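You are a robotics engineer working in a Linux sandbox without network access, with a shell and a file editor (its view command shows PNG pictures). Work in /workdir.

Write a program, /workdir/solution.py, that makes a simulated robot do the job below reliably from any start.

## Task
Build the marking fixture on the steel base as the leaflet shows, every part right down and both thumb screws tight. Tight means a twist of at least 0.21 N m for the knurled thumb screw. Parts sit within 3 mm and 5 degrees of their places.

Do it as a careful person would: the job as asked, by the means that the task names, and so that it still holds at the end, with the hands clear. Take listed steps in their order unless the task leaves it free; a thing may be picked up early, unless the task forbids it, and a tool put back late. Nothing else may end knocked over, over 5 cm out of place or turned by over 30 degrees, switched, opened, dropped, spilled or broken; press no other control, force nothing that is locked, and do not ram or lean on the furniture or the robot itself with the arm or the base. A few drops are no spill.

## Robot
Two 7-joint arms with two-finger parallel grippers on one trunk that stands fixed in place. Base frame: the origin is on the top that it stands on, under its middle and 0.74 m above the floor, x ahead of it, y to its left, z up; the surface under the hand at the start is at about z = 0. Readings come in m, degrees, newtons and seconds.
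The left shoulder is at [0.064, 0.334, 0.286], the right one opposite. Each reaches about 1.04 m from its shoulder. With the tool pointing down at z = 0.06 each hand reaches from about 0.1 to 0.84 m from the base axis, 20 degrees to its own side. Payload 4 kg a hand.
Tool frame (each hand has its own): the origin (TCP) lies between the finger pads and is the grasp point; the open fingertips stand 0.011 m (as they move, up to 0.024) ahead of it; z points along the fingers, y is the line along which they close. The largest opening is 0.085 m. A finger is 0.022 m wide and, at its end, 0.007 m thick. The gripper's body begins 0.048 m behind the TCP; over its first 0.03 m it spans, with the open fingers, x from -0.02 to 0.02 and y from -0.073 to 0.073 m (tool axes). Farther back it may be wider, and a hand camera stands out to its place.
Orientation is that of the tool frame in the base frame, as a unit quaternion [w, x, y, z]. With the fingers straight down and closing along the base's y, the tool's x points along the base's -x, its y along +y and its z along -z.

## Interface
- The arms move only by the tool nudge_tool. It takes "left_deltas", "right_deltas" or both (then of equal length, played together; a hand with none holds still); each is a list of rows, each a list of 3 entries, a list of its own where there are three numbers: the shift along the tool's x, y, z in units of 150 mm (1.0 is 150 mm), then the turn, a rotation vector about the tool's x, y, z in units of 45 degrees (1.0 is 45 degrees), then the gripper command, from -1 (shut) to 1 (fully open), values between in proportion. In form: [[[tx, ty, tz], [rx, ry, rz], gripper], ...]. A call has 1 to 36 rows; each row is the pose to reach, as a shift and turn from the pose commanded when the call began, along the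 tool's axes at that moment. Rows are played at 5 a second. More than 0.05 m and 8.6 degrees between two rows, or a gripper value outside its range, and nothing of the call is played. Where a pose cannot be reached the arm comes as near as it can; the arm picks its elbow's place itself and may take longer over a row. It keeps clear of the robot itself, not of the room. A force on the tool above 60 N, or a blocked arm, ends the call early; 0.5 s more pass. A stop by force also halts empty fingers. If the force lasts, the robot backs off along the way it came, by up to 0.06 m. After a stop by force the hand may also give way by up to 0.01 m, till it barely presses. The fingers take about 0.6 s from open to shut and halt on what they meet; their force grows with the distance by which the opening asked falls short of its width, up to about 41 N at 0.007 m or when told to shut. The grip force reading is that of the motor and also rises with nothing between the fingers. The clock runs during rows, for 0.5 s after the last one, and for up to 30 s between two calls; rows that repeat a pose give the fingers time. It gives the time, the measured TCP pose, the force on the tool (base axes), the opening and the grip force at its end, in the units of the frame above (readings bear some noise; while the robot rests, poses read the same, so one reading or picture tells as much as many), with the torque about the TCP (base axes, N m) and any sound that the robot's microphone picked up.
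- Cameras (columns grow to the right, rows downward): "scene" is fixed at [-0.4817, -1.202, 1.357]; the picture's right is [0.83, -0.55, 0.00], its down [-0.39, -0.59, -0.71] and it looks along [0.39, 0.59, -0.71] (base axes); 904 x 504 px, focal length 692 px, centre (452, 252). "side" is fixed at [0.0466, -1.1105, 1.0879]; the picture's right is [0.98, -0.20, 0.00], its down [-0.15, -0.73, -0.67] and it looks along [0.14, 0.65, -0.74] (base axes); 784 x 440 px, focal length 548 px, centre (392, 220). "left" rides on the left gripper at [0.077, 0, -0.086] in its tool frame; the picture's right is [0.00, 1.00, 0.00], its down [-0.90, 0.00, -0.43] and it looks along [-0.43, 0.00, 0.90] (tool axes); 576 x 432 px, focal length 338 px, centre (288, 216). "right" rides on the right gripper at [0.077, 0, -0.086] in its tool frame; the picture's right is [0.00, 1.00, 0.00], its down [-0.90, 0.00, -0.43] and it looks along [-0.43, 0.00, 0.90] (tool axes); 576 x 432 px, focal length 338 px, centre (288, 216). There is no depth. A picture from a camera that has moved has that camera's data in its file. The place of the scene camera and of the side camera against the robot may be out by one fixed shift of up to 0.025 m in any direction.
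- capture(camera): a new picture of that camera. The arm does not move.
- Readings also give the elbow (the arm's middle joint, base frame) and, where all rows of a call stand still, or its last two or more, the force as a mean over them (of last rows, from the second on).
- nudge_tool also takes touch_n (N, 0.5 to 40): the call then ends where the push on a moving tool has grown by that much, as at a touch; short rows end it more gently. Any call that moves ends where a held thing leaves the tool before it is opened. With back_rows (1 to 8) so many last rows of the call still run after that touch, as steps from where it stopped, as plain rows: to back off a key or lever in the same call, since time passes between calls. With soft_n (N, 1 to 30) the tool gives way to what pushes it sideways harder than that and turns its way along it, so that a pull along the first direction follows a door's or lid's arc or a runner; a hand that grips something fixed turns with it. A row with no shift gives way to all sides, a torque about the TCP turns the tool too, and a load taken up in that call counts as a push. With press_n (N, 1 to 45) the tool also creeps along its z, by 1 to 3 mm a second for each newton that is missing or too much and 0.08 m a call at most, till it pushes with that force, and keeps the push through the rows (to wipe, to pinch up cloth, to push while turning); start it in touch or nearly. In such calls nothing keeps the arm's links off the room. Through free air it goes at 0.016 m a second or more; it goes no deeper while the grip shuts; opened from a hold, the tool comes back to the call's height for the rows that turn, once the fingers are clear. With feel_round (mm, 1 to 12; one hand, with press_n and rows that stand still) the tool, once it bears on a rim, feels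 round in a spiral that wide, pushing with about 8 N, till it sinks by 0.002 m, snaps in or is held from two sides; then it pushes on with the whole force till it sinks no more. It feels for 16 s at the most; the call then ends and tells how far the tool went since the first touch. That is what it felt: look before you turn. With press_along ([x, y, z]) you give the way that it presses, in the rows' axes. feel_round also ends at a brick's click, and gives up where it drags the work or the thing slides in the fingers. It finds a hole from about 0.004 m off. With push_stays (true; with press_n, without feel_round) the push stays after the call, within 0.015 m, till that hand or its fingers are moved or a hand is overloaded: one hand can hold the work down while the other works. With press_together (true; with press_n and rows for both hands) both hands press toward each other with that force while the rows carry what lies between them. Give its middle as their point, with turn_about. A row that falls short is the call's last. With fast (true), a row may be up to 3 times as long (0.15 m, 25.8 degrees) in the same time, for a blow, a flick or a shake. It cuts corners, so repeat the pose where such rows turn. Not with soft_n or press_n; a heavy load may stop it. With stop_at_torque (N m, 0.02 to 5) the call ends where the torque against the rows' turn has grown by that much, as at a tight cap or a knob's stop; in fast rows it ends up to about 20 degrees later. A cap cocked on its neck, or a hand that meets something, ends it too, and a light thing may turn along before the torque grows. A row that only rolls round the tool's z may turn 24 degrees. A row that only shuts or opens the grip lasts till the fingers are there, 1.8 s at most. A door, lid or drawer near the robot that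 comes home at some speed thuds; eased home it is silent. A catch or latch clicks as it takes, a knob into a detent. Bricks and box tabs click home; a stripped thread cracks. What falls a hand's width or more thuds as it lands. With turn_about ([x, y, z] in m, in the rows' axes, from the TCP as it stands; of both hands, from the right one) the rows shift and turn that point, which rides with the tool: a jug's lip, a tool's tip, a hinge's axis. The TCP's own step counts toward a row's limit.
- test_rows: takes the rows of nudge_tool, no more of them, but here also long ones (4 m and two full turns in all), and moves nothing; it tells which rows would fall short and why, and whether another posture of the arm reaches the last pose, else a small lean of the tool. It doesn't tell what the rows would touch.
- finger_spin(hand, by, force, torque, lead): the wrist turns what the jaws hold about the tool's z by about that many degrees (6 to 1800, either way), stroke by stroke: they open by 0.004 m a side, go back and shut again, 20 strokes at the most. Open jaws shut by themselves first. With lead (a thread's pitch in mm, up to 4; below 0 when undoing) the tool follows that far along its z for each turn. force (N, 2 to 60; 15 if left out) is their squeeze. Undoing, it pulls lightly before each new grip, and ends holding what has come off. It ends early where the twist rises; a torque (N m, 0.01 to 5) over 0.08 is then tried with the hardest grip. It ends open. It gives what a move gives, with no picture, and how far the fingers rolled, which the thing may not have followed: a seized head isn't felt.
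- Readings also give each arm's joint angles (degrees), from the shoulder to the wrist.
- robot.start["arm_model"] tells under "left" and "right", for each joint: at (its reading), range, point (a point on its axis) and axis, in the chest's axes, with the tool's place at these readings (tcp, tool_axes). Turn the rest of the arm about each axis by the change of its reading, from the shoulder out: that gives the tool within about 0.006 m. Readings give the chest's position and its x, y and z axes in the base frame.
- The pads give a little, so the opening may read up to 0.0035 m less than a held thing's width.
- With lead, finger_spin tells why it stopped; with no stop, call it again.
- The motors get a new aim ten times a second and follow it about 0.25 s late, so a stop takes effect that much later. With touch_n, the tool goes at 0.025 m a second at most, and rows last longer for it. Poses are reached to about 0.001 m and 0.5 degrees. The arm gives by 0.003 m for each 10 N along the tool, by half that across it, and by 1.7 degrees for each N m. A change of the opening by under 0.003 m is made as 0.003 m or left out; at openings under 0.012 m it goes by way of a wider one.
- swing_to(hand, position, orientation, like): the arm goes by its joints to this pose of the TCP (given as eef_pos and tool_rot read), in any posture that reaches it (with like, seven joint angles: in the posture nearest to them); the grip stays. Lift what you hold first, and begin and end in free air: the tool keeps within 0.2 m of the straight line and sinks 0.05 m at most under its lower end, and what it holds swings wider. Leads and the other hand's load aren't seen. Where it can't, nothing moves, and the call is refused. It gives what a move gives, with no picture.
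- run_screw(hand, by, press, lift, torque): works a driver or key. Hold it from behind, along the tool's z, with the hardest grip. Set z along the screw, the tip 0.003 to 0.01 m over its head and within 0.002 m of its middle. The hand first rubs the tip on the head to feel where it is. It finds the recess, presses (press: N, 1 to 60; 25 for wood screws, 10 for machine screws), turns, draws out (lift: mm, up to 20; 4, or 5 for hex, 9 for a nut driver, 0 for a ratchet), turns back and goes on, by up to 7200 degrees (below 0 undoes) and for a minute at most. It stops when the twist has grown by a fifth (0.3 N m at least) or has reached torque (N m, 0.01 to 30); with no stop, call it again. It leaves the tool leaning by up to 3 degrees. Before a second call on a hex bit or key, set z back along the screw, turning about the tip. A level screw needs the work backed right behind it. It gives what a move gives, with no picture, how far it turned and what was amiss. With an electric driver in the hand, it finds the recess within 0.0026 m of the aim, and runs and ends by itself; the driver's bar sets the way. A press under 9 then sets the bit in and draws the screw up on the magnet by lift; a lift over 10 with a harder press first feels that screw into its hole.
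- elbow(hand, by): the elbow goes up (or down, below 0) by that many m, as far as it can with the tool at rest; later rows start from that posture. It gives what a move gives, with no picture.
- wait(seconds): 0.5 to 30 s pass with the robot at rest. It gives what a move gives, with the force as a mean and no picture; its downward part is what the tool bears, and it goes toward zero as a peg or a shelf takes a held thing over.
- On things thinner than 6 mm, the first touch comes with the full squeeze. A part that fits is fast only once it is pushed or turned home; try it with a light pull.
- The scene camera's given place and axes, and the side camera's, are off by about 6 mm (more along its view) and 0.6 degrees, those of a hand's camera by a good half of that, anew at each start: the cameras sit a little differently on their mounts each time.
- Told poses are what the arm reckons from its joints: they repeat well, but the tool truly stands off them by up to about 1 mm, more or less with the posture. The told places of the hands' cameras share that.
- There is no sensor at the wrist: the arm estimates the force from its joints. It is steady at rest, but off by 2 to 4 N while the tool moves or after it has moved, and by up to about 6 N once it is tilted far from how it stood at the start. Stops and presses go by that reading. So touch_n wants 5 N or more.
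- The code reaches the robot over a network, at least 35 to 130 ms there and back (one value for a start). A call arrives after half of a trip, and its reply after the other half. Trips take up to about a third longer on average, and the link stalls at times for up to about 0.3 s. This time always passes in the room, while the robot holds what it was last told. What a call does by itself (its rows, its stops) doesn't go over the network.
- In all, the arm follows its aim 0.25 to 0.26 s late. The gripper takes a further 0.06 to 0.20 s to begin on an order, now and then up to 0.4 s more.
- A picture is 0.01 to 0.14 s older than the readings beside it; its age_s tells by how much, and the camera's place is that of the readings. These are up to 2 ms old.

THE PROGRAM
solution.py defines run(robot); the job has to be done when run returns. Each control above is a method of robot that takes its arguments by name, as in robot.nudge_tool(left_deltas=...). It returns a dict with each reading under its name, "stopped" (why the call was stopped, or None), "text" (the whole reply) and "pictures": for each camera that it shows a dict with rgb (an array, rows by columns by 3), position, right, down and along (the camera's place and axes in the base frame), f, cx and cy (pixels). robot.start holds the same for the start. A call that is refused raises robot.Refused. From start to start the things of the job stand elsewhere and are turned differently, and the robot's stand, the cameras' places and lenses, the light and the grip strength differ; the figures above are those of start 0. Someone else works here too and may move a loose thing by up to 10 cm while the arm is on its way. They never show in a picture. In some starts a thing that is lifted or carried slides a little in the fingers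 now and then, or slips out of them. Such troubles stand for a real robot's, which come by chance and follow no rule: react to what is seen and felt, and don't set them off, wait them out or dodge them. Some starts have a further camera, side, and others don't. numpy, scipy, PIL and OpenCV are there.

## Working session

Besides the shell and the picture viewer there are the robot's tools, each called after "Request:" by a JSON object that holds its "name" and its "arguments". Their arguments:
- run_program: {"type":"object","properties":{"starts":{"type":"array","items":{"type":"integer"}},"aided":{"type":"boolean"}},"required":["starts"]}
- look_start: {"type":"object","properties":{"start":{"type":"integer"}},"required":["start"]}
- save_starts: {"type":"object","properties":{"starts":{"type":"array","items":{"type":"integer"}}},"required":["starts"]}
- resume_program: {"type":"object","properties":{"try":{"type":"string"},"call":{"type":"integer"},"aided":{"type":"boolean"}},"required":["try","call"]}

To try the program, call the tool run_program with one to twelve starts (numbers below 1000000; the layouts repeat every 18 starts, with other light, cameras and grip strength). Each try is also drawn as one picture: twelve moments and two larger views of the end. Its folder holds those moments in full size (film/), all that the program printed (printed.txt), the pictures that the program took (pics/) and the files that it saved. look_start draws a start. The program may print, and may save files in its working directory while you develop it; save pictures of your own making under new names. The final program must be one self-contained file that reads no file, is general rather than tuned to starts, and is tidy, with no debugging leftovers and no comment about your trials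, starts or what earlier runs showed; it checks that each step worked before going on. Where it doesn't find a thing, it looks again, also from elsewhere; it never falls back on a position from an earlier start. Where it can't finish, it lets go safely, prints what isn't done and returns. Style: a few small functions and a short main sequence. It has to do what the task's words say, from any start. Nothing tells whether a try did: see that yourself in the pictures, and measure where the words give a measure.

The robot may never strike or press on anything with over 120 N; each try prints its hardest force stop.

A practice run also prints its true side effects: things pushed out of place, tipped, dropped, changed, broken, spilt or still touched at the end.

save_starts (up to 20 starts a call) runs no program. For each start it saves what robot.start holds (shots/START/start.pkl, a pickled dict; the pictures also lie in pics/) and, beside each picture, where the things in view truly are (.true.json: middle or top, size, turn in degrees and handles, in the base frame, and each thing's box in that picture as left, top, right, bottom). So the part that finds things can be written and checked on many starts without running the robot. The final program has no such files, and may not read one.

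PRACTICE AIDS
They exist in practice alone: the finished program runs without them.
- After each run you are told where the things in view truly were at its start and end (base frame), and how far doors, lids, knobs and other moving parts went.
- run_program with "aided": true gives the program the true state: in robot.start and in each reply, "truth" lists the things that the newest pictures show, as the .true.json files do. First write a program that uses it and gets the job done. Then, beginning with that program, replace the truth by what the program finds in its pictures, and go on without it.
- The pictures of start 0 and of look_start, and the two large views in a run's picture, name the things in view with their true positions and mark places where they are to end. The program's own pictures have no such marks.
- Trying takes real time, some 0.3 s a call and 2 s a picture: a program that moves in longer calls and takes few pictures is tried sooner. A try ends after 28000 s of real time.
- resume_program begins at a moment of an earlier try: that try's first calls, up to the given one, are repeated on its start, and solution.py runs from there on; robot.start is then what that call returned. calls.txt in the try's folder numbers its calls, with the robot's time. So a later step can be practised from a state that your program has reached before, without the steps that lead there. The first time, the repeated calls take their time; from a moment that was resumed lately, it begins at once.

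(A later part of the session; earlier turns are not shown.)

```bash
cd /workdir && cat src/c_*.py src/e_*.py
```

```text
# ---------------------------------------------------------------- the things

# Colours as limits of log red/green, log blue/green and log brightness, each against the bench top.
STEEL = ((0.05, 0.0, -0.9), (0.37, 0.3, 3))
GREY = ((0.07, -0.03, -5), (0.42, 0.35, 3))
BRASS = ((0.0, -3, -1.5), (0.6, -0.36, 3))
WOOD = ((0.18, -0.38, -0.8), (0.62, -0.04, 1))
ORANGE = ((0.62, -3, -2), (3, -0.4, 2))
BLUE = ((-3, 0.3, -2), (-0.2, 3, 2))
SPINS = tuple(turn(z=angle) for angle in range(0, 360, 15))
HALF_TURNS = SPINS[::12]


@dataclass(eq=False)
class Kind:
    """A kind of thing. Its shape has its foot at the origin and z up, as it sits in the fixture."""
    name: str
    count: int
    colour: tuple
    solid: Solid
    coloured: Solid = None                            # the piece of it that has the colour
    mirrors: bool = False                             # only its upper side shows the colour
    marks: Solid = field(default_factory=Solid)       # holes and other lines on its faces
    levels: tuple = ()                                # heights (mm) at which a large thing's foot is looked for
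    twins: tuple = SPINS[:1]                          # turns that its outline hardly tells apart
    turns: tuple = SPINS                              # turns that make no difference
    holds: tuple = ()                                 # ways to grip it: see sides and ends
    resting: tuple = ()                               # tilts in which it can be set down on the bench
    rest: Solid = field(default_factory=Solid)        # what it stands on at first

    def __post_init__(self):
        self.coloured = self.coloured or self.solid
        self.is_round, self.size = self.solid.round.all(), self.solid.halves.max()


@dataclass(eq=False)
class Thing:
    kind: Kind
    frame: np.ndarray
    rating: float = 1.0
    mounted: bool = False

    def solid(self):
        return self.kind.solid.at(self.frame)

    def middle(self):
        return self.solid().middle()


def rims(radius, height, places):
    return union(rod(radius, height, height, x, y) for x, y in places)


def sides(width, low, high, *headings):
    """Holds across a part: the width between the fingers, the stretch of its axis that they may cover, and its turn."""
    return tuple((width, low, high, turn(z=heading)) for heading in headings)


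def ends(height):
    """The hold from end to end of a round part, for one that lies too near something to be held across."""
    return ((height, -8, 9, shift(z=height / 2 * MM) @ turn(x=90)),)


def slab(width, length_, low, high, x=0, y=0):
    return box((x - width / 2, x + width / 2), (y - length_ / 2, y + length_ / 2), (low, high))


SCREW_HOLES, DOWEL_HOLES, POST_HOLES = ([(x, y), (x, -y)] for x, y in ((-28, 135), (-42, 108), (45, 120)))
SPIGOT_HOLES, PIN_HOLES = [(-28, y) for y in (70, 0, -70)], [(-8, y) for y in (41, -29, -99)]
BASE_MARKS = rims(4.1, 18, SCREW_HOLES) + rims(6.2, 18, DOWEL_HOLES) + union(slab(14.4, 14.4, 18, 18, *at) for at in POST_HOLES)
PLATE_MARKS = rims(4.2, 10, SCREW_HOLES) + rims(6.2, 10, DOWEL_HOLES) + rims(8, 10, SPIGOT_HOLES) + rims(5, 10, PIN_HOLES)
CARD = slab(2, 420, 0, 297).at(pose((-0.096, 0, 0.002), (0, 27, 0)))
BOLTS = union(rod(6, 18, 21, x, y) for x in (60, -60) for y in (160, -160))
PLATE_REST = slab(66, 12, -12, 0, y=100) + slab(66, 12, -12, 0, y=-100) + slab(12, 200, -12, -8)
SHIELD_REST = slab(56, 170, -6, 0) + slab(56, 17, 0, 13, y=76) + slab(56, 17, 0, 13, y=-76)

BASE = Kind("steel base", 1, STEEL, slab(140, 340, 0, 18), marks=BASE_MARKS, levels=(0,))
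LEAFLET = Kind("leaflet", 1, STEEL, CARD + slab(193, 420, 0, 2), slab(16, 420, 0, 15, x=-88), levels=(0,), twins=HALF_TURNS,
               rest=slab(160, 410, 0, 40, x=15))
SCREW_BLOCK = Kind("screw block", 1, WOOD, slab(110, 210, 0, 16), levels=(0,))
SPIGOT_BLOCK = Kind("spigot block", 1, WOOD, slab(115, 230, 0, 16), levels=(0,))
PLATE = Kind("nest plate", 1, BLUE, slab(58, 300, 0, 10), marks=PLATE_MARKS.at(shift(x=28 * MM)), levels=(12, 0, 24),
             twins=HALF_TURNS, turns=SPINS[:1], holds=sides(58, 0, 10, 90, 270), rest=PLATE_REST)
SHIELD = Kind("beam shield", 1, ORANGE, slab(4, 232, 0, 85), levels=(6,), turns=HALF_TURNS, holds=sides(4, 55, 85, 90),
              rest=SHIELD_REST)
POST = Kind("grooved post", 2, GREY, slab(14, 14, 0, 15) + slab(24, 20, 15, 85), mirrors=True,
            marks=slab(8.8, 10.8, 85, 85, x=7.6) + slab(0, 4.6, 27, 78, x=12),
            twins=SPINS[::6] + tuple(turn(x=180) @ spin for spin in SPINS[::6]), turns=SPINS[:1],
            holds=sides(20, 20, 85, 0, 180) + sides(24, 20, 85, 90, 270), resting=(0, 90))
SPIGOT = Kind("spigot", 3, STEEL, rod(7.8, 0, 10) + rod(24, 10, 20.5) + rod(22.5, 20.5, 22), mirrors=True,
              marks=rims(4, 22, [(0, 0)]), holds=sides(48, 10, 21, 0), resting=(0, 70, 90))
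SCREW = Kind("thumb screw", 2, GREY, rod(3, 0, 16) + rod(7.7, 16, 29.5) + rod(13.6, 29.5, 40.3), resting=(90,),
             holds=sides(28, 29, 40, 0) + ends(40))
PIN = Kind("brass pin", 3, BRASS, rod(4.8, 0, 10) + rod(6.5, 10, 37) + rod(5.5, 37, 38), resting=(0, 90),
           holds=sides(13, 10, 37, 0) + ends(38), twins=(turn(), turn(x=180)))
DOWEL = Kind("dowel", 2, STEEL, rod(4.5, 0, 30) + rod(6, 1.5, 28.5), mirrors=True, holds=sides(12, 2, 29, 0) + ends(30), resting=(0,),
             turns=SPINS + tuple(pose((0, 0, 0.03), (180, 0, 0)) @ spin for spin in SPINS))
LARGE, SMALL = (LEAFLET, SHIELD, PLATE, SPIGOT_BLOCK, SCREW_BLOCK), (POST, SPIGOT, SCREW, PIN, DOWEL)
REGIONS = {LEAFLET: ((0.3, 0), (0.12, 0.15)), SCREW_BLOCK: ((0.08, -0.3), (0.42, 0.3))}


@dataclass
class Step:
    """A part's place on the base: where (mm), its foot's height there, how deep it goes in, and its heading."""
    kind: Kind
    place: tuple
    foot: float
    depth: float
    heading: float = 0

    def seat(self, base):
        return base @ pose(np.array([*self.place, self.foot]) * MM, (0, 0, self.heading))


STEPS = ([Step(DOWEL, at, 3, 15) for at in DOWEL_HOLES] + [Step(PLATE, (-28, 0), 18, 15)]
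         + [Step(SCREW, at, 18, 10) for at in SCREW_HOLES] + [Step(SPIGOT, at, 18, 10) for at in SPIGOT_HOLES]
         + [Step(PIN, at, 18, 10) for at in PIN_HOLES]
         + [Step(POST, POST_HOLES[0], 3, 15, -90), Step(POST, POST_HOLES[1], 3, 15, 90), Step(SHIELD, (45, 0), 30, 58)])


# ---------------------------------------------------------------- the bench

LOFT = 0.115
SURE = 0.55
WALLS = box((505, 700), (-1500, 800), (0, 1500)) + box((-900, 700), (600, 800), (0, 1500))
TOP = box((-900, 900), (-1500, 1500), (-200, 0))
GROUND = box((-340, 500), (-595, 595), (-1, 0))
CLUTTER = TOP.at(shift(z=0.095))
SIGHTS = ((0.3, 0.42), (0.05, 0.47), (-0.17, 0.45), (0.05, 0.27), (-0.13, 0.13), (0.15, 0.12))


def is_at(thing, expected):
    return expected is not None and thing.kind is expected.kind and length(thing.middle() - expected.middle()) < 0.03


class Bench:
    """What is known of the things on the bench, and the looking that keeps it up to date."""

    def __init__(self, robot):
        self.robot, self.arms, self.things, self.rests = robot, [Arm(robot, "left"), Arm(robot, "right")], [], {}
        self.middle, self.bases, self.leads = np.array([0.17, -0.17, 0]), {}, []
        self.leaflet_zone = box((380, 900), (-500, 500), (0, 280))

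    def other(self, arm):
        return self.arms[arm is self.arms[0]]

    def as_reckoned(self, arm, frame):
        """This pose as that arm reckons it, going by where it saw the base."""
        return self.bases[arm] @ inverse(self.things[0].frame) @ frame

    def loose(self, kind, least=-np.inf):
        return [thing for thing in self.things if thing.kind is kind and not thing.mounted and thing.rating >= least]

    def unmounted(self, kind):
        return kind.count - sum(thing.mounted for thing in self.things if thing.kind is kind)

    def missing(self, kind):
        return self.unmounted(kind) - len(self.loose(kind, SURE))

    def scene(self, *but):
        """All that may hide a thing."""
        things = [thing.solid() for thing in self.things if thing not in but and (thing.rating >= SURE or not thing.kind.holds)]
        return union([MAST, ARM_FEET, WALLS.at(pose(self.middle)), *self.rests.values(), *things])

    def room(self, *but):
        """All that an arm may run into, but for the bench top and the other arm."""
        things = [thing.solid() for thing in self.things if thing not in but]
        unseen = Solid() if self.loose(LEAFLET) else self.leaflet_zone
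        return union([MAST, WALLS.at(pose(self.middle)), unseen, *self.rests.values(), *things])

    def airspace(self, arm, other_angles):
        """All that this arm has to keep clear of on its way, with the other one in that posture."""
        return self.room() + CLUTTER + self.other(arm).solid(other_angles)

    def go(self, arm, postures, load=None, least=4 * MM):
        """Takes the arm to one of these postures, high over the bench, and tells whether it found a way."""
        balls = load.balls() if load else hand_balls(arm.width)
        return travel(arm, postures, self.airspace(arm, self.other(arm).angles), balls, least)

    def park(self, arm):
        if abs(arm.angles - PARKED).max() > 15 and not self.go(arm, PARKED[None]):
            raise Trouble(f"the {arm.side} arm cannot get out of the way")

    def view(self, arm):
        arm.read(self.robot.wait(seconds=0.5))
        picture = self.robot.capture(camera=arm.side)["pictures"][arm.side]
        return View(picture, arm, np.vstack([each.balls() for each in self.arms]))

    def look(self, arm, target, distance, lean, count, rolls=slice(None)):
        """Up to so many views of the target, from different sides."""
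        self.park(self.other(arm))
        if arm.opening < OPEN:
            arm.grip(OPEN)
        headings = CHANCE.uniform(0, 360) + 137.5 * np.arange(12)
        ways = [(turn(z=heading) @ turn(y=lean * share))[:3, 2] for share in (1, 0.4) for heading in headings]
        spots = target + 0.04 * np.array(ways) * (1, 1, 0)
        scene, views, taken = self.scene(*[t for t in self.things if length(t.middle() - target) < 0.02]), [], []
        for way in sorted(ways, key=lambda way: round(3 * scene.hides(target + distance * way, spots).mean())):
            if len(views) < count and all(length(way - other) > np.radians(0.8 * lean) for other in taken):
                if self.go(arm, arm.postures(aims(target + distance * way, target)[rolls])[1], least=0.012):
                    views.append(self.view(arm))
                    taken.append(way)
        return views

    def overview(self, stray=0.0):
        """Views of the whole bench; with stray, from nearer by and aimed up to so far off the usual sights."""
        views = []
        for arm, sight in itertools.product(self.arms, SIGHTS):
            x, y = sight + CHANCE.uniform(-stray, stray, 2)
            views += self.look(arm, self.middle + (x, y * arm.sign, 0), 0.44 - stray, 15 + 100 * stray, 1)
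        return views

    def close_up(self, thing, count=3):
        """Near views of the thing from several sides."""
        views, middle = [], thing.middle()
        arms = sorted(self.arms, key=lambda arm: arm.sign * (self.middle[1] - middle[1]))
        for distance, arm in itertools.product((0.22, 0.3, 0.4), arms):
            if len(views) < 2:
                views += self.look(arm, middle, distance + 0.8 * thing.kind.size, 28, count)
        return views

    def search(self, kind, views, expected=None):
        """Doubts the things of this kind that the views do not show where they were, and looks for those that are missing."""
        for thing in self.loose(kind):
            if witnesses(thing, views, self.scene(thing), 0.6):
                thing.rating = confirm(thing, views, self.scene(thing))
        if views and self.missing(kind):
            offset, reach = REGIONS.get(kind, ((0.08, 0), (0.415, 0.59)))
            scene = self.scene(*[thing for thing in self.loose(kind) if thing.rating < SURE])
            found = find(kind, self.missing(kind), views, scene, self.middle[:2] + offset, reach)
            for thing in found:
                thing.rating += 0.08 * is_at(thing, expected)
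            self.leads += [thing for thing in found if thing.rating < SURE]
            found = [thing for thing in found if thing.rating >= SURE]
            known = [old for old in self.loose(kind) if all(length(old.middle() - new.middle()) > 0.015 for new in found)]
            self.things = [thing for thing in self.things if thing not in self.loose(kind)]
            self.things += sorted(known + found, key=lambda thing: -thing.rating)[:self.unmounted(kind)]

    def update(self, views, expected=None):
        """Brings all that is known up to date with these views; a thing that was expected needs less proof."""
        for kind in LARGE:
            self.search(kind, views, expected)
            if self.loose(kind):
                self.rests.setdefault(kind, kind.rest.at(self.loose(kind)[0].frame))
        fixture = [thing for thing in self.things if thing.mounted and thing.kind in (BASE, PLATE)]
        known = [thing.solid() for thing in self.things if thing not in fixture and (thing.mounted or thing.kind is LEAFLET)]
        known += [MAST, ARM_FEET, BOLTS.at(fixture[0].frame), *(thing.kind.marks.at(thing.frame) for thing in fixture)]
        for view in views:
            view.discount(GROUND.at(pose(self.middle)), union(known), union(thing.solid() for thing in fixture))
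        for kind in SMALL:
            self.search(kind, views, expected)
            for view in views:
                view.ignore(union(thing.solid() for thing in self.loose(kind, SURE)))

    def examine(self, thing):
        """Forgets a thing that is thought to be there, looks at its place from near by, and gives what is really there."""
        views = self.close_up(thing)
        self.things = [other for other in self.things if other is not thing]
        self.update(views, thing)
        self.leads = [lead for lead in self.leads if not is_at(lead, thing)]
        return [other for other in self.loose(thing.kind, SURE) if is_at(other, thing)]

    def follow_leads(self, kind):
        """Looks at the likeliest places of the missing things of this kind."""
        for _ in range(4):
            leads = [thing for thing in self.loose(kind) if thing.rating < SURE]
            leads += sorted([lead for lead in self.leads if lead.kind is kind], key=lambda lead: -lead.rating)
            if leads and self.missing(kind):
                self.examine(leads[0])

    def locate(self, kind, choice):
        """A loose part of this kind, just seen from near by; one that lies on the base comes first."""
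        for rounds in range(8):
            self.follow_leads(kind)
            if self.missing(kind) and (rounds == 0 or not self.loose(kind, SURE)):
                self.update(self.overview(min(0.03 * rounds, 0.1)))
                self.follow_leads(kind)
            parts = sorted(self.loose(kind, SURE), key=lambda part: (self.things[0].solid().distance(part.middle()) > 0.04, part.middle()[1]))
            for part in self.examine(parts[choice % len(parts)]) if parts else []:
                return part
        raise Lost(f"no {kind.name} is to be seen")

    def find_base(self):
        """Finds the steel base from above, and with it the walls."""
        views = []
        for arm in self.arms:
            arm.line(shift(z=max(0, 0.34 - arm.tool[2, 3])) @ arm.tool)
        for arm in 2 * self.arms:
            views += [view for y in (-0.1, 0.05) for view in self.look(arm, np.array([0.27, y, 0]), 0.46, 12, 1)]
            found = find(BASE, 1, views, self.scene(), (0.28, 0), (0.2, 0.3))
            if found and found[0].rating > 0.4:
                return found[0]
        raise Trouble("the steel base is not to be seen")

    def calibrate(self, arm, base):
        """Finds how the arm's camera is mounted, and where the base is by that arm's reckoning."""
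        views = [view for first in range(0, 24, 6) for view in self.look(arm, self.middle, 0.3, 20, 1, slice(first, first + 3))]
        seen = Thing(BASE, shift(z=-base.frame[2, 3]) @ base.frame)
        for reach in (12 * MM, 4 * MM):
            support = fit(seen, views, self.scene(base), (20, 20, 0.2, 0.1, 0.1, 5), reach=reach, calibrate=arm)
        self.bases[arm] = base.frame = seen.frame
        return len(views) > 2 and support > 0.6

    def survey(self):
        """Finds the base, sets up the cameras on it, and finds all else."""
        base = self.find_base()
        self.middle = base.middle() * (1, 1, 0)
        self.leaflet_zone = box((200, 500), (-380, 380), (0, 280)).at(pose(self.middle))
        base.rating, base.mounted, self.things = 1, True, [base]
        views = self.overview()
        self.search(LEAFLET, views)
        for arm in self.arms:
            if not any(self.calibrate(arm, base) for _ in range(3)):
                raise Trouble(f"the {arm.side} camera gives no clear view of the base")
        self.things, self.leads = [base], []
        self.update(views)
        for kind in LARGE:
            self.follow_leads(kind)
```

```bash
cd /workdir && cat src/f_*.py
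```

```text
# ---------------------------------------------------------------- choosing a grip

SPARE, BACK = 0.012, 0.07
PITCHES = (0, 5, 10, 15, 22, 30, 45, 60, 75, 90, 120, 135, 150, 180)
DEPTHS = (-5, -3, -1.3, 1, 4, 6.5, 9, 14)


@dataclass(eq=False)
class Grip:
    """A way to hold a part: its width between the fingers, its pose in the tool's frame, and how slight the hold is."""
    kind: Kind
    width: float
    held: np.ndarray
    cost: float = 0.0

    def tool(self, frame):
        return frame @ inverse(self.held)

    def balls(self):
        """The shut hand and the part in it."""
        outline = self.kind.solid.edges()[0]
        return np.vstack([hand_balls(self.width), np.pad(apply(self.held, outline[::3]), ((0, 0), (0, 1)))])


@dataclass(eq=False)
class Access:
    """How an arm gets at a part: the part's pose, and the postures over it with the open and with the loaded hand."""
    cost: float
    frame: np.ndarray
    empty: np.ndarray
    loaded: np.ndarray


@dataclass(eq=False)
class Move:
    cost: float = np.inf
    arm: Arm = None
    grip: Grip = None
    pick: Access = None
    place: Access = None


@functools.cache
def grips(kind):
    """The ways to hold this kind."""
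    found = {}
    for (width, low, high, axes), pitch, way, beyond in itertools.product(kind.holds, PITCHES, (1, -1), DEPTHS):
        faces, hand = np.arange(low + 0.5, high)[:, None] * MM * UP, hand_balls(width * MM)
        heights = range(low - 8 * (pitch > 90), high + 6 * (pitch < 90), 2 + (high - low) // 15)
        for height, aside in itertools.product(heights, (0, 14, -14) if kind is PLATE else (0,)):
            tips = shift(z=height * MM) @ DOWN @ turn(y=way * pitch) @ shift(z=beyond * MM)
            x, _, z = apply(inverse(tips), faces).T / MM
            contact = np.clip(np.min([11 - abs(x), -z, 37 + z], 0) / 3, 0, 1).sum()
            tool = axes @ shift(x=aside * MM) @ tips @ shift(z=-fingertip(width * MM))
            if contact > 3.5 and clearance(hand[hand[:, 3] > 0], tool, kind.solid) > 0:
                cost = 8 / contact + abs(beyond - 7) / 200 + abs(aside) / 25 + tilt(axes) / 90
                found[tuple((tool / MM).round().flat)] = Grip(kind, width * MM, inverse(tool), cost)
    return list(found.values())


def lofted(tools, balls):
    """These tool poses, raised till the balls are above all that stands loose on the bench."""
    raised = tools.copy()
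    raised[..., 2, 3] += np.maximum(LOFT - (apply(tools, balls[:, :3])[..., 2] - balls[:, 3]).min(-1), 0)
    return raised


@functools.cache
def hand_room(opening):
    """The hand's balls, grown the more the farther they lie from the fingers."""
    balls = hand_balls(opening)
    return balls + np.outer(0.05 * np.maximum(-balls[:, 2], 0) + 0.008 * (balls[:, 3] > 0.015), (0, 0, 0, 1))


def crowding(gaps, ample):
    return np.maximum(1 - gaps / ample, 0) ** 2


def lean_costs(grip, frames):
    """For each pose of the part: how far the hand leans, and how near it comes to the bench."""
    heights, balls = grip.tool(frames)[:, 2], hand_room(grip.width)
    leans = np.degrees(np.arccos(np.clip(-heights[:, 2], -1, 1)))
    gaps = heights[:, 3] + (heights[:, :3] @ balls[:, :3].T - balls[:, 3]).min(1)
    return np.where((gaps > 1.2 * MM) & (leans < 80), leans / 200 + (leans / 100) ** 2 + crowding(gaps, 4 * MM) / 2, np.inf)


def hand_costs(grip, frames, room):
    """For each pose of the part: how far the hand leans, and how near it comes to other things there and on its way."""
    tools, shut, wide = grip.tool(frames), hand_room(grip.width), hand_room(grip.width + SPARE)
    leans, gaps = lean_costs(grip, frames), np.zeros(len(tools))
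    fits = np.nonzero(leans < np.inf)[0]
    for balls in (shut[::7], shut, wide):
        fits = fits[clearance(balls, tools[fits], room) > 1.2 * MM]
    if len(fits):
        coming = [shift(z=up) @ tools[fits] @ shift(z=-back) for back, up in ((0.008, 0), (0.025, 0), (0.045, 0), (BACK, 0), (BACK, 0.03))]
        going = [shift(z=up) @ tools[fits] for up in (0.008, 0.03, 0.06, 0.1)]
        gaps[fits] = np.minimum(clearance(wide, np.array(coming), room).min(0), clearance(shut, np.array(going), room).min(0))
    return np.where(gaps > 2 * MM, leans + crowding(gaps, 9 * MM), np.inf)


def access(arm, grip, frames, costs, room):
    """The arm's best way to get at the part in one of these poses, or None."""
    tried = np.argsort(costs + CHANCE.uniform(0, 0.05, len(costs)))[:min(30, np.isfinite(costs).sum())]
    which, angles = arm.postures(grip.tool(frames[tried]))
    if not len(which):
        return None
    frames, costs, wide = frames[tried[which]], costs[tried[which]], hand_balls(grip.width + SPARE)
    tools = grip.tool(frames)
    hovers = tools @ shift(z=-BACK)
    ends = [arm.solve(goals, angles, 8) for goals in (lofted(hovers, wide), lofted(tools, grip.balls()), hovers)]
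    postures = [angles] + [posture for posture, _ in ends]
    link_gap, hand_gap = np.min([arm.gaps(posture, room + TOP, wide[wide[:, 3] > 0.015]) for posture in postures], 0)
    slack = np.min([arm.slack(posture) for posture in postures], 0)
    shunned = sum(crowding(length(posture[:, None] - arm.dead_ends), 150).sum(1) for posture in postures[:3])
    costs = (costs + crowding(link_gap, 0.05) + crowding(slack, 12) + (angles[:, 2] / 200) ** 2 + shunned / 2
             + np.maximum(-arm.sign * tools[:, 1, 3], 0) + CHANCE.uniform(0, 0.05, len(which)))
    costs[(np.minimum(link_gap, hand_gap) < 0.012) | (slack < 3) | ~np.all([reached for _, reached in ends], 0)] = np.inf
    best = costs.argmin()
    return Access(costs[best], frames[best], ends[0][0][best], ends[1][0][best]) if costs[best] < np.inf else None


def likenesses(kind, frame):
    """All poses that are the same to the part as this one."""
    return (upturned(kind, frame) if 3 < tilt(frame) < 177 else frame) @ np.array(kind.turns)


def plan_move(bench, part, starts, goals, limit=np.inf):
    """The best way to take the part from one of these poses to one of those, if there is one that costs less than the limit."""
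    room, best, tries = bench.room(part), Move(limit), collections.Counter()
    rooms = {arm: room + bench.other(arm).solid(PARKED) for arm in bench.arms}
    ends = [np.concatenate([likenesses(part.kind, frame) for frame in frames]) for frames in (starts, goals)]
    nearby = [(room + ARM_FEET.grown(0.011)).near(frames[0, :3, 3], 0.35) for frames in ends]
    least = {grip: grip.cost + sum(lean_costs(grip, frames).min() for frames in ends) for grip in grips(part.kind)}
    for grip in sorted(least, key=least.get):
        bound, costs, slant = least[grip] + 0.2, [], tuple(grip.held[:3, :3].round(2).flat)
        for frames, things in zip(ends, nearby):
            if bound < best.cost and tries[slant] < 6:
                costs.append(hand_costs(grip, frames, things))
                bound += costs[-1].min() - lean_costs(grip, frames).min()
        if bound < best.cost and costs:
            tries[slant] += 1
            for arm in bench.arms:
                pick = access(arm, grip, ends[0], costs[0], rooms[arm])
                place = pick and access(arm, grip, ends[1], costs[1], rooms[arm])
                if place and grip.cost + pick.cost + place.cost < best.cost:
                    best = Move(grip.cost + pick.cost + place.cost, arm, grip, pick, place)
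    return best if best.arm else Move()


def free_poses(bench, part):
    """Sets of poses in which the part can rest in the open to be taken again, the most upright first."""
    places = grid(bench.middle[:2] + (0.15, 0), (0.2, 0.48), 0.02)
    space = (bench.room(part) + ARM_FEET).distance(places + 5 * MM * UP)
    reach = np.minimum(*(length(places - arm.pivots[0] * (1, 1, 0)) for arm in bench.arms))
    merits = np.minimum(space, 0.12) - 0.5 * np.maximum(abs(reach - 0.42) - 0.1, 0) - 0.05 * length(places - part.middle())
    as_it_lies = shift(*-part.middle()[:2], -part.solid().lowest()) @ part.frame
    stances = [leanings(part.kind, [lean], 45) for lean in part.kind.resting] + [[spin @ as_it_lies for spin in SPINS[::3]]]
    return [pose(places[merits.argmax()]) @ np.array(poses) for poses in stances]


def choose_move(bench, part, seat):
    """The move that takes the part to its seat or, where that is awkward, to a handier pose first; and which it is.

    A chain of moves counts as much as its worst move, and a little more for each further one."""
    best = direct = plan_move(bench, part, [part.frame], [seat])
    if direct.cost > 2.4 and part.kind in SMALL:
        least, worst, further, handy = direct.cost + (direct.grip.cost if direct.arm else 0), 0, 1, []
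        for poses in free_poses(bench, part):
            onward = plan_move(bench, part, poses, handy or [seat], least - further)
            if onward.arm:
                worst = max(worst, onward.cost)
                for goals, more in (([onward.pick.frame], further), (poses, further + 1)):
                    aside = plan_move(bench, part, [part.frame], goals, least - more) if worst + more < least else Move()
                    if aside.arm:
                        best, least = aside, max(aside.cost, worst) + more
                further, handy = further + 1, [*handy, *poses]
    return best, best is direct


def can_carry(bench, move):
    """Whether there is a way for the loaded hand; if not, the arm will shun the posture that it was to end in."""
    is_clear = route(move.arm, move.pick.loaded, move.place.loaded, bench.airspace(move.arm, PARKED), move.grip.balls()) is not None
    if not is_clear:
        print("  CANNOT CARRY", move.pick.loaded.round(), move.place.loaded.round())  # DEV
        move.arm.shun(move.place.loaded)
    return is_clear


def either_arm(bench, grip, frames, costs, room):
    """The best move of either arm that takes this grip on a thing in one of these poses, and leaves it there."""
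    ways = {arm: access(arm, grip, frames, costs, room + bench.other(arm).solid(PARKED)) for arm in bench.arms}
    if not any(ways.values()):
        raise Trouble(f"there is no room for the hand at the {grip.kind.name}")
    return min((Move(way.cost, arm, grip, way) for arm, way in ways.items() if way), key=lambda move: move.cost)


def dragging_move(bench, part):
    """How to set the shut fingers on top of the part, and the shift that takes it into the open."""
    room, outline = bench.room(part), part.solid().edges()[0]
    shifts = np.array(SPINS)[:, :3, 0] * 0.04
    gaps = (room + ARM_FEET).distance(outline + np.linspace(shifts / 8, shifts, 8)[..., None, :])
    space = (room + ARM_FEET).distance(part.middle() + shifts[:, None] + np.array([0.02, 0.06])[:, None] * UP).sum(1)
    out = shifts[(space + np.minimum(gaps, 0.03).mean((0, 2)) + 10 * np.minimum(gaps.min((0, 2)), 0)).argmax()]
    top = outline[outline[:, 2] > outline[:, 2].max() - MM].mean(0)
    tips = [turn(), shift(x=6 * MM)] + [turn(y=lean) @ shift(x=-10 * MM) for lean in (8, 20, 35, 50)]
    frames = np.array([pose(top) @ spin @ tip @ half for tip in tips for spin in SPINS for half in HALF_TURNS])
    grip = Grip(part.kind, 0, inverse(DOWN @ shift(z=-fingertip(0))))
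    costs = hand_costs(grip, frames, room) + hand_costs(grip, pose(out) @ frames, room) + 30 * length(frames[:, :3, 3] - top)
    return either_arm(bench, grip, frames, costs, room), out


def spinning_move(bench, screw):
    """How to hold the screw for spinning: from straight above or, beside an arm's foot, leaning a little away from that."""
    away = min(((screw.frame[:3, 3] - arm.pivots[0]) * (1, 1, 0) for arm in bench.arms), key=length)
    is_cramped = length(away) < 0.17
    grip = Grip(SCREW, 0.028, inverse(shift(z=0.034) @ DOWN @ turn(y=-7 * is_cramped) @ shift(z=7 * MM - fingertip(0.028))))
    frames, room = likenesses(SCREW, screw.frame), bench.room(screw)
    costs = hand_costs(grip, frames, room) + is_cramped * 10 * (1 - grip.tool(frames)[:, :3, 0] @ unit(away))
    if costs.max() == np.inf:
        raise Trouble("there is no room to spin the screw")
    return either_arm(bench, grip, frames, costs, room)
```

```bash
cd /workdir && cat src/g_*.py src/y_log.py src/z_drop.py
```

```text
# ---------------------------------------------------------------- the work

def holds(arm, grip):
    return abs(arm.width - grip.width) < min(4 * MM, 0.6 * grip.width)


def check_hold(arm, grip):
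    if not holds(arm, grip):
        raise Trouble(f"the {grip.kind.name} is not in the hand")


def go_over(bench, arm, posture, load=None):
    bench.park(bench.other(arm))
    if not bench.go(arm, posture[None], load):
        arm.shun(posture)
        raise Trouble(f"the {arm.side} arm finds no clear way")


def edge_in(arm, goal):
    """Takes the tool the last stretch to the goal, slowly, and stops at a touch."""
    arm.line(goal, 5 * MM, touch_n=10)
    if length(arm.tool[:3, 3] - goal[:3, 3]) > 3 * MM:
        arm.shun(arm.angles)
        raise Trouble("something is in the hand's way")


def rise(arm, balls):
    arm.line(lofted(arm.tool, balls), 0.02)


def withdraw(arm, grip):
    """Opens the hand, and takes it back and up from where it worked."""
    arm.grip(grip.width + SPARE)
    if arm.tool[2, 3] < LOFT + 0.02:
        arm.line(arm.tool @ shift(z=-BACK), 0.02)
    rise(arm, hand_balls(arm.width))


def reach_for(bench, part, arm, grip, way):
    """Brings the open hand around the part, after a last look at it."""
    arm.grip(grip.width + SPARE)
    go_over(bench, arm, way.empty)
    arm.line(grip.tool(way.frame) @ shift(z=-BACK))
    seen = Thing(part.kind, way.frame)
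    support = fit(seen, [bench.view(arm)], bench.scene(part), (3, 3, 0.5, 0.5, 0.5, 2))
    print("  hover", round(support, 2), ((seen.frame - way.frame)[:3, 3] / MM).round(1))  # DEV
    if support < 0.3:
        raise Trouble(f"the {part.kind.name} is not where it was")
    part.frame = seen.frame
    edge_in(arm, grip.tool(part.frame))


def regauge(bench, arm, grip):
    """The grip as the hand's camera shows it now, for the part may have slid in the fingers."""
    view = bench.view(arm)
    seen = Thing(grip.kind, arm.tool @ grip.held)
    support = fit(seen, [view], Solid(), (3, 0.3, 3, 0.3, 3, 0.3), arm.tool, 4 * MM)
    e = inverse(arm.tool @ grip.held) @ seen.frame  # DEV
    print("  held", round(support, 2), (e[:3, 3] / MM).round(1), rotvec(e).round(1))  # DEV
    return Grip(grip.kind, grip.width, inverse(arm.tool) @ seen.frame) if support > 0.4 else grip


def press_down(arm, force, shifts=np.zeros((2, 3)), **options):
    """Presses the tool straight down, while it makes these shifts."""
    goals = [pose(each) @ arm.tool for each in shifts]
    return arm.play(goals, press_n=force, press_along=(arm.tool[:3, :3].T @ -UP).tolist(), **options)


def set_in(bench, arm, grip, goal, depth):
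    """Lowers the held part to the goal, feeling for the hole of this depth where it lands on the rim."""
    for width in (4, 6, 8):
        arm.line(shift(z=depth + 0.015) @ grip.tool(goal), 0.02)
        check_hold(arm, grip)
        grip = regauge(bench, arm, grip)
        arm.line(shift(z=depth + 0.006) @ grip.tool(goal), 0.01)
        for options in ({"feel_round": width}, {}):
            r = press_down(arm, 10, **options)
            check_hold(arm, grip)
            print("  press", options, (((arm.tool @ grip.held) - goal)[:3, 3] / MM).round(1), arm.force, (r["stopped"] or "")[-90:-44])  # DEV
            if (arm.tool @ grip.held)[2, 3] - goal[2, 3] < min(0.45 * depth, 0.012):
                return
    raise Trouble(f"the {grip.kind.name} does not go in")


def set_down(arm, grip, goal):
    """Lowers the held part till it bears on what is under it."""
    arm.line(shift(z=0.01) @ grip.tool(goal), 0.02)
    arm.line(shift(z=-3 * MM) @ grip.tool(goal), 2 * MM, touch_n=8)


def carry(bench, arm, grip, way, goal, depth):
    """Lifts the held part and takes it to the goal: into a hole of this depth, or else onto the bench."""
    rise(arm, grip.balls())
    check_hold(arm, grip)
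    go_over(bench, arm, way.loaded, grip)
    check_hold(arm, grip)
    if depth:
        set_in(bench, arm, grip, goal, depth)
    else:
        set_down(arm, grip, goal)


def deliver(bench, part, move, depth):
    """Takes the held part where the move says; failing that back, or else straight down."""
    arm, grip = move.arm, move.grip
    for way, goal, depth in ((move.place, bench.as_reckoned(arm, move.place.frame), depth), (move.pick, part.frame, 0)):
        try:
            if holds(arm, grip):
                carry(bench, arm, grip, way, goal, depth)
                part.frame = goal
                return
        except Trouble as trouble:
            print(f"{part.kind.name}: {trouble}")
    if holds(arm, grip):
        arm.line(shift(z=-part.kind.solid.at(arm.tool @ grip.held).lowest()) @ arm.tool, touch_n=8)
    print("  LOST at", (arm.tool @ grip.held)[:3, 3].round(3), "from", part.frame[:3, 3].round(3), arm.width)  # DEV
    part.frame, part.rating = pose(arm.tool[:3, 3] * (1, 1, 0)), 0


def transfer(bench, part, move, depth):
    """Picks the part up, delivers it and takes the hand away."""
    arm, grip = move.arm, move.grip
    try:
        reach_for(bench, part, arm, grip, move.pick)
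        arm.grip(0)
        check_hold(arm, grip)
        bench.things.remove(part)
        deliver(bench, part, move, depth)
        bench.things.append(part)
    finally:
        withdraw(arm, grip)


def is_seated(bench, arm, part, seat):
    """Whether views from several sides show a part like this one right down in the seat, and the right way round."""
    def support(thing):
        return fit(thing, views, bench.scene(part), (1.5, 1.5, 4, 1, 1, 1), reach=4 * MM)

    views = []
    for lean in (35, 28, 20):
        seen = Thing(part.kind, bench.as_reckoned(arm, seat))
        views += bench.look(arm, seen.middle(), 0.24 + 0.8 * part.kind.size, lean, 2)
        if len(views) > 1:
            turned = support(Thing(POST, seen.frame @ turn(z=180))) if part.kind is POST else 0
            print("  seated", len(views), round(support(s := Thing(part.kind, seen.frame)), 2), round(turned, 2), ((s.frame - seat)[:3, 3] / MM).round(1))  # DEV
            if support(seen) > max(0.45, turned - 0.02) and seen.frame[2, 3] - seat[2, 3] < 2.5 * MM:
                return True
    print("  NOT SEATED")  # DEV
    return False


def drag(bench, part):
    """Draws a part that leaves the fingers no room into the open, pressing on it from above."""
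    move, out = dragging_move(bench, part)
    arm, start = move.arm, move.grip.tool(move.pick.frame)
    print("  DRAG", arm.side, start[:3, 3].round(3), out.round(3))  # DEV
    arm.grip(0)
    go_over(bench, arm, move.pick.empty)
    try:
        arm.line(start @ shift(z=-BACK))
        edge_in(arm, shift(z=4 * MM) @ start)
        press_down(arm, 6)
        press_down(arm, 6, np.linspace(out / 14, out, 14))
        part.frame = pose(out) @ part.frame
    finally:
        withdraw(arm, move.grip)


def mount(bench, step):
    """Finds a part for the step and seats it."""
    seat, failures = step.seat(bench.things[0].frame), 0
    for _ in range(20):
        try:
            part = bench.locate(step.kind, failures // 2)
            move, direct = choose_move(bench, part, seat)
            if move.arm is None:
                drag(bench, part)
            elif can_carry(bench, move):
                transfer(bench, part, move, step.depth * MM if direct else 0)
                if length((part.frame - seat)[:2, 3]) < 0.05 and is_seated(bench, move.arm, part, seat):
                    part.frame, part.rating, part.mounted = seat, 1, True
                    return part
        except Lost:
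            raise
        except Trouble as trouble:
            print(f"{step.kind.name}: {trouble}")
            failures += 1
    raise Trouble(f"the {step.kind.name} could not be seated")


def spin(bench, screw, move, torque):
    """Spins the screw down, and tells whether the twist rose to this torque."""
    try:
        reach_for(bench, screw, move.arm, move.grip, move.pick)
        for _ in range(3):
            reply = move.arm.read(bench.robot.finger_spin(hand=move.arm.side, by=1000, force=15, torque=torque, lead=1.0))
            print("  spun", move.arm.side, (move.arm.tool[:3, 3] / MM).round(1), [l for l in reply["text"].split("\n") if "rolled" in l or "stop" in l or "strokes" in l])  # DEV
            if reply["stopped"]:
                return "rose to the torque" in reply["stopped"]
        return False
    finally:
        withdraw(move.arm, move.grip)


def tighten(bench, screw):
    """Turns the thumb screw till it is right down and tight."""
    down = shift(z=-6 * MM) @ screw.frame
    for torque in (0.3, 0.3, 0.25, 0.25):
        try:
            move = spinning_move(bench, screw)
            is_tight = spin(bench, screw, move, torque)
            if is_seated(bench, move.arm, screw, down):
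                screw.frame = down
                if is_tight:
                    return
        except Trouble as trouble:
            print(f"{SCREW.name}: {trouble}")
    raise Trouble("a thumb screw could not be tightened")


def run(robot):
    bench = Bench(robot)
    try:
        bench.survey()
        for step in STEPS:
            part = mount(bench, step)
            if step.kind is SCREW:
                tighten(bench, part)
        print("The fixture is built.")
    except Trouble as trouble:
        print(f"Not finished: {trouble}")
    for arm in bench.arms:
        bench.go(arm, PARKED[None])


# ---- dev logging
import pickle, time, inspect, builtins, traceback
np.set_printoptions(precision=3, suppress=True, linewidth=200)
_TR = open('trace.txt', 'w')
def print(*a): builtins.print(*a, file=_TR, flush=True)
_FAILS, _NOTES = [], []
_LOG, _T0, _STATE = [], time.process_time(), {'t': 0}
_NAME = {PLATE: 'blue nest', SHIELD: 'orange', DOWEL: 'dowel', SCREW: 'knurled', SPIGOT: 'round sp', PIN: 'brass', POST: 'grooved', SCREW_BLOCK: 'screw block', SPIGOT_BLOCK: 'spigot block', LEAFLET: 'fixture'}
def _centre(t):
    s = t.kind.solid; lo = (s.frames[:, 2, 3] - s.halves[:, 2]).min(); hi = (s.frames[:, 2, 3] + s.halves[:, 2]).max()
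    return (t.frame @ [0, 0, (lo + hi) / 2, 1])[:3]
def _things(b): return [(t.kind.name, t.frame, t.rating, t.mounted) for t in b.things]
_read = Arm.read
def read(self, reply):
    _STATE['t'] = reply.get('time_s', 0); _STATE['ff'] = reply.get(self.side + '_finger_force')
    if reply.get('stopped') and 'sank' not in reply['stopped']: print('   STOP', inspect.stack()[3].function, reply['stopped'][:130])
    snd = [l for l in reply.get('text', '').split('\n') if 'sound' in l or 'heard' in l or 'thud' in l]
    if snd: print('   SOUND', snd)
    return _read(self, reply)
Arm.read = read
def view(self, arm):
    arm.read(self.robot.wait(seconds=0.5)); r = self.robot.capture(camera=arm.side); pic = r["pictures"][arm.side]
    balls = np.vstack([each.balls() for each in self.arms])
    if r.get('truth'): _STATE['truth'] = r['truth']
    if len(_LOG) >= 120 and len(_LOG) < 330: cv2.imwrite(f'view{len(_LOG)}.png', pic['rgb'][..., ::-1])
    _LOG.append(dict(tag=[f.function for f in inspect.stack()[1:5]], side=arm.side, tool=arm.tool, angles=arm.angles, width=arm.width, t=_STATE['t'], other=self.other(arm).angles,
        pic={k: v for k, v in pic.items() if k != 'rgb'}, balls=balls.astype('f4'), truth=r.get('truth'), things=_things(self), mount=arm.mount_error, base=self.bases.get(arm), rests={k.name: (v.frames, v.halves) for k, v in self.rests.items()}, extra=dict(_STATE.get('extra', {}))))
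    if len(_LOG) == 1: _LOG[0]['start'] = {k: v for k, v in self.robot.start.items() if k not in ('pictures', 'text', 'truth')}
    if _STATE['t'] > _LIMIT: raise Lost('dev time limit')
    return View(pic, arm, balls)
Bench.view = view
def _dump(): pickle.dump(_LOG, open('log.pkl', 'wb'))
def _err(t):
    tr = [x for x in _STATE.get('truth', []) if 'centre' in x and x['name'].startswith(_NAME[t.kind])]
    if not tr: return ''
    x = min(tr, key=lambda x: length(_centre(t) - x['centre']))
    return f"err {((_centre(t) - x['centre']) / MM).round(1)} true t{x.get('tilt')} y{x.get('yaw')}"
def _desc(t): return f"{t.kind.name.split()[-1]} {(_centre(t) / MM).round().astype(int)} t{tilt(t.frame):.0f} h{np.degrees(np.arctan2(t.frame[1, 0], t.frame[0, 0])):.0f} r{t.rating:.2f}"
def _stamp(): return f"[t{_STATE['t']:.0f} v{len(_LOG)} cpu{time.process_time() - _T0:.0f}]"
_update = Bench.update
def update(self, views, expected=None):
    before = {t: t.rating for t in self.things}; _update(self, views, expected)
    new = [_desc(t) for t in self.things if t not in before]; doubt = [_desc(t) for t in before if t.rating < SURE and t.rating != before[t]]
    print(' update', _stamp(), len(views), 'new', new, *(['doubt', doubt] if doubt else []))
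Bench.update = update
_examine = Bench.examine
def examine(self, thing):
    if thing.rating < SURE: print(' lead', _desc(thing))
    return _examine(self, thing)
Bench.examine = examine
_cal = Bench.calibrate
def calibrate(self, arm, base):
    r = _cal(self, arm, base); print(' cal', _stamp(), arm.side, r, (base.frame[:3, 3] / MM).round(1), (arm.mount_error * 1000).round(1)); return r
Bench.calibrate = calibrate
_choose = choose_move
def choose_move(bench, part, seat):
    print(' part', _desc(part), _err(part)); m, d = _choose(bench, part, seat); g = m.grip
    if not g: _NOTES.append('drag'); return m, d
    _STATE['extra'] = dict(kind=part.kind.name, held=g.held, width=g.width, pick=m.pick.frame, place=m.place.frame)
    if not d: _NOTES.append('aside ' + part.kind.name.split()[-1])
    print(' move', _stamp(), 'direct' if d else 'ASIDE', f"C{m.cost:.2f} {m.arm.side} g{g.cost:.2f} c{m.pick.cost:.2f}/{m.place.cost:.2f} lean{180 - tilt(g.tool(m.pick.frame)):.0f}/{180 - tilt(g.tool(m.place.frame)):.0f}"); return m, d
_go_over, _RNG = go_over, np.random.default_rng()
def go_over(bench, arm, posture, load=None):
    drop = load and _RNG.random() < _DROP.get(load.kind.name.split()[-1], 0) and _NOTES.count('DROP') < _DROPS
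    early = drop and _RNG.random() < 0.6
    if early: _let_fall(arm)
    _go_over(bench, arm, posture, load)
    if drop and not early: _let_fall(arm)
def _let_fall(arm):
    print('  DEV DROP at', arm.tool[:3, 3].round(3)); _NOTES.append('DROP'); arm.grip(arm.width + 0.012); arm.grip(0)
_mount = mount
def mount(bench, step):
    print('STEP', step.kind.name, step.place, _stamp())
    try: p = _mount(bench, step); print(' done', _err(p)); return p
    except Trouble as e:
        print('FAILED', e); _FAILS.append(step.kind.name); raise
    finally: _dump()
_run = run
def run(robot):
    try: _run(robot)
    except Exception: print(traceback.format_exc()); _FAILS.append('CRASH')
    finally: _dump(); print('END', _stamp()); builtins.print('END', _stamp(), _FAILS, _NOTES)
_LIMIT, _DROP, _DROPS = 4500, {}, 0
_DROP, _DROPS = dict(dowel=.2, screw=.2, spigot=.15, pin=.15, post=.25, shield=.0, plate=.1), 2
```

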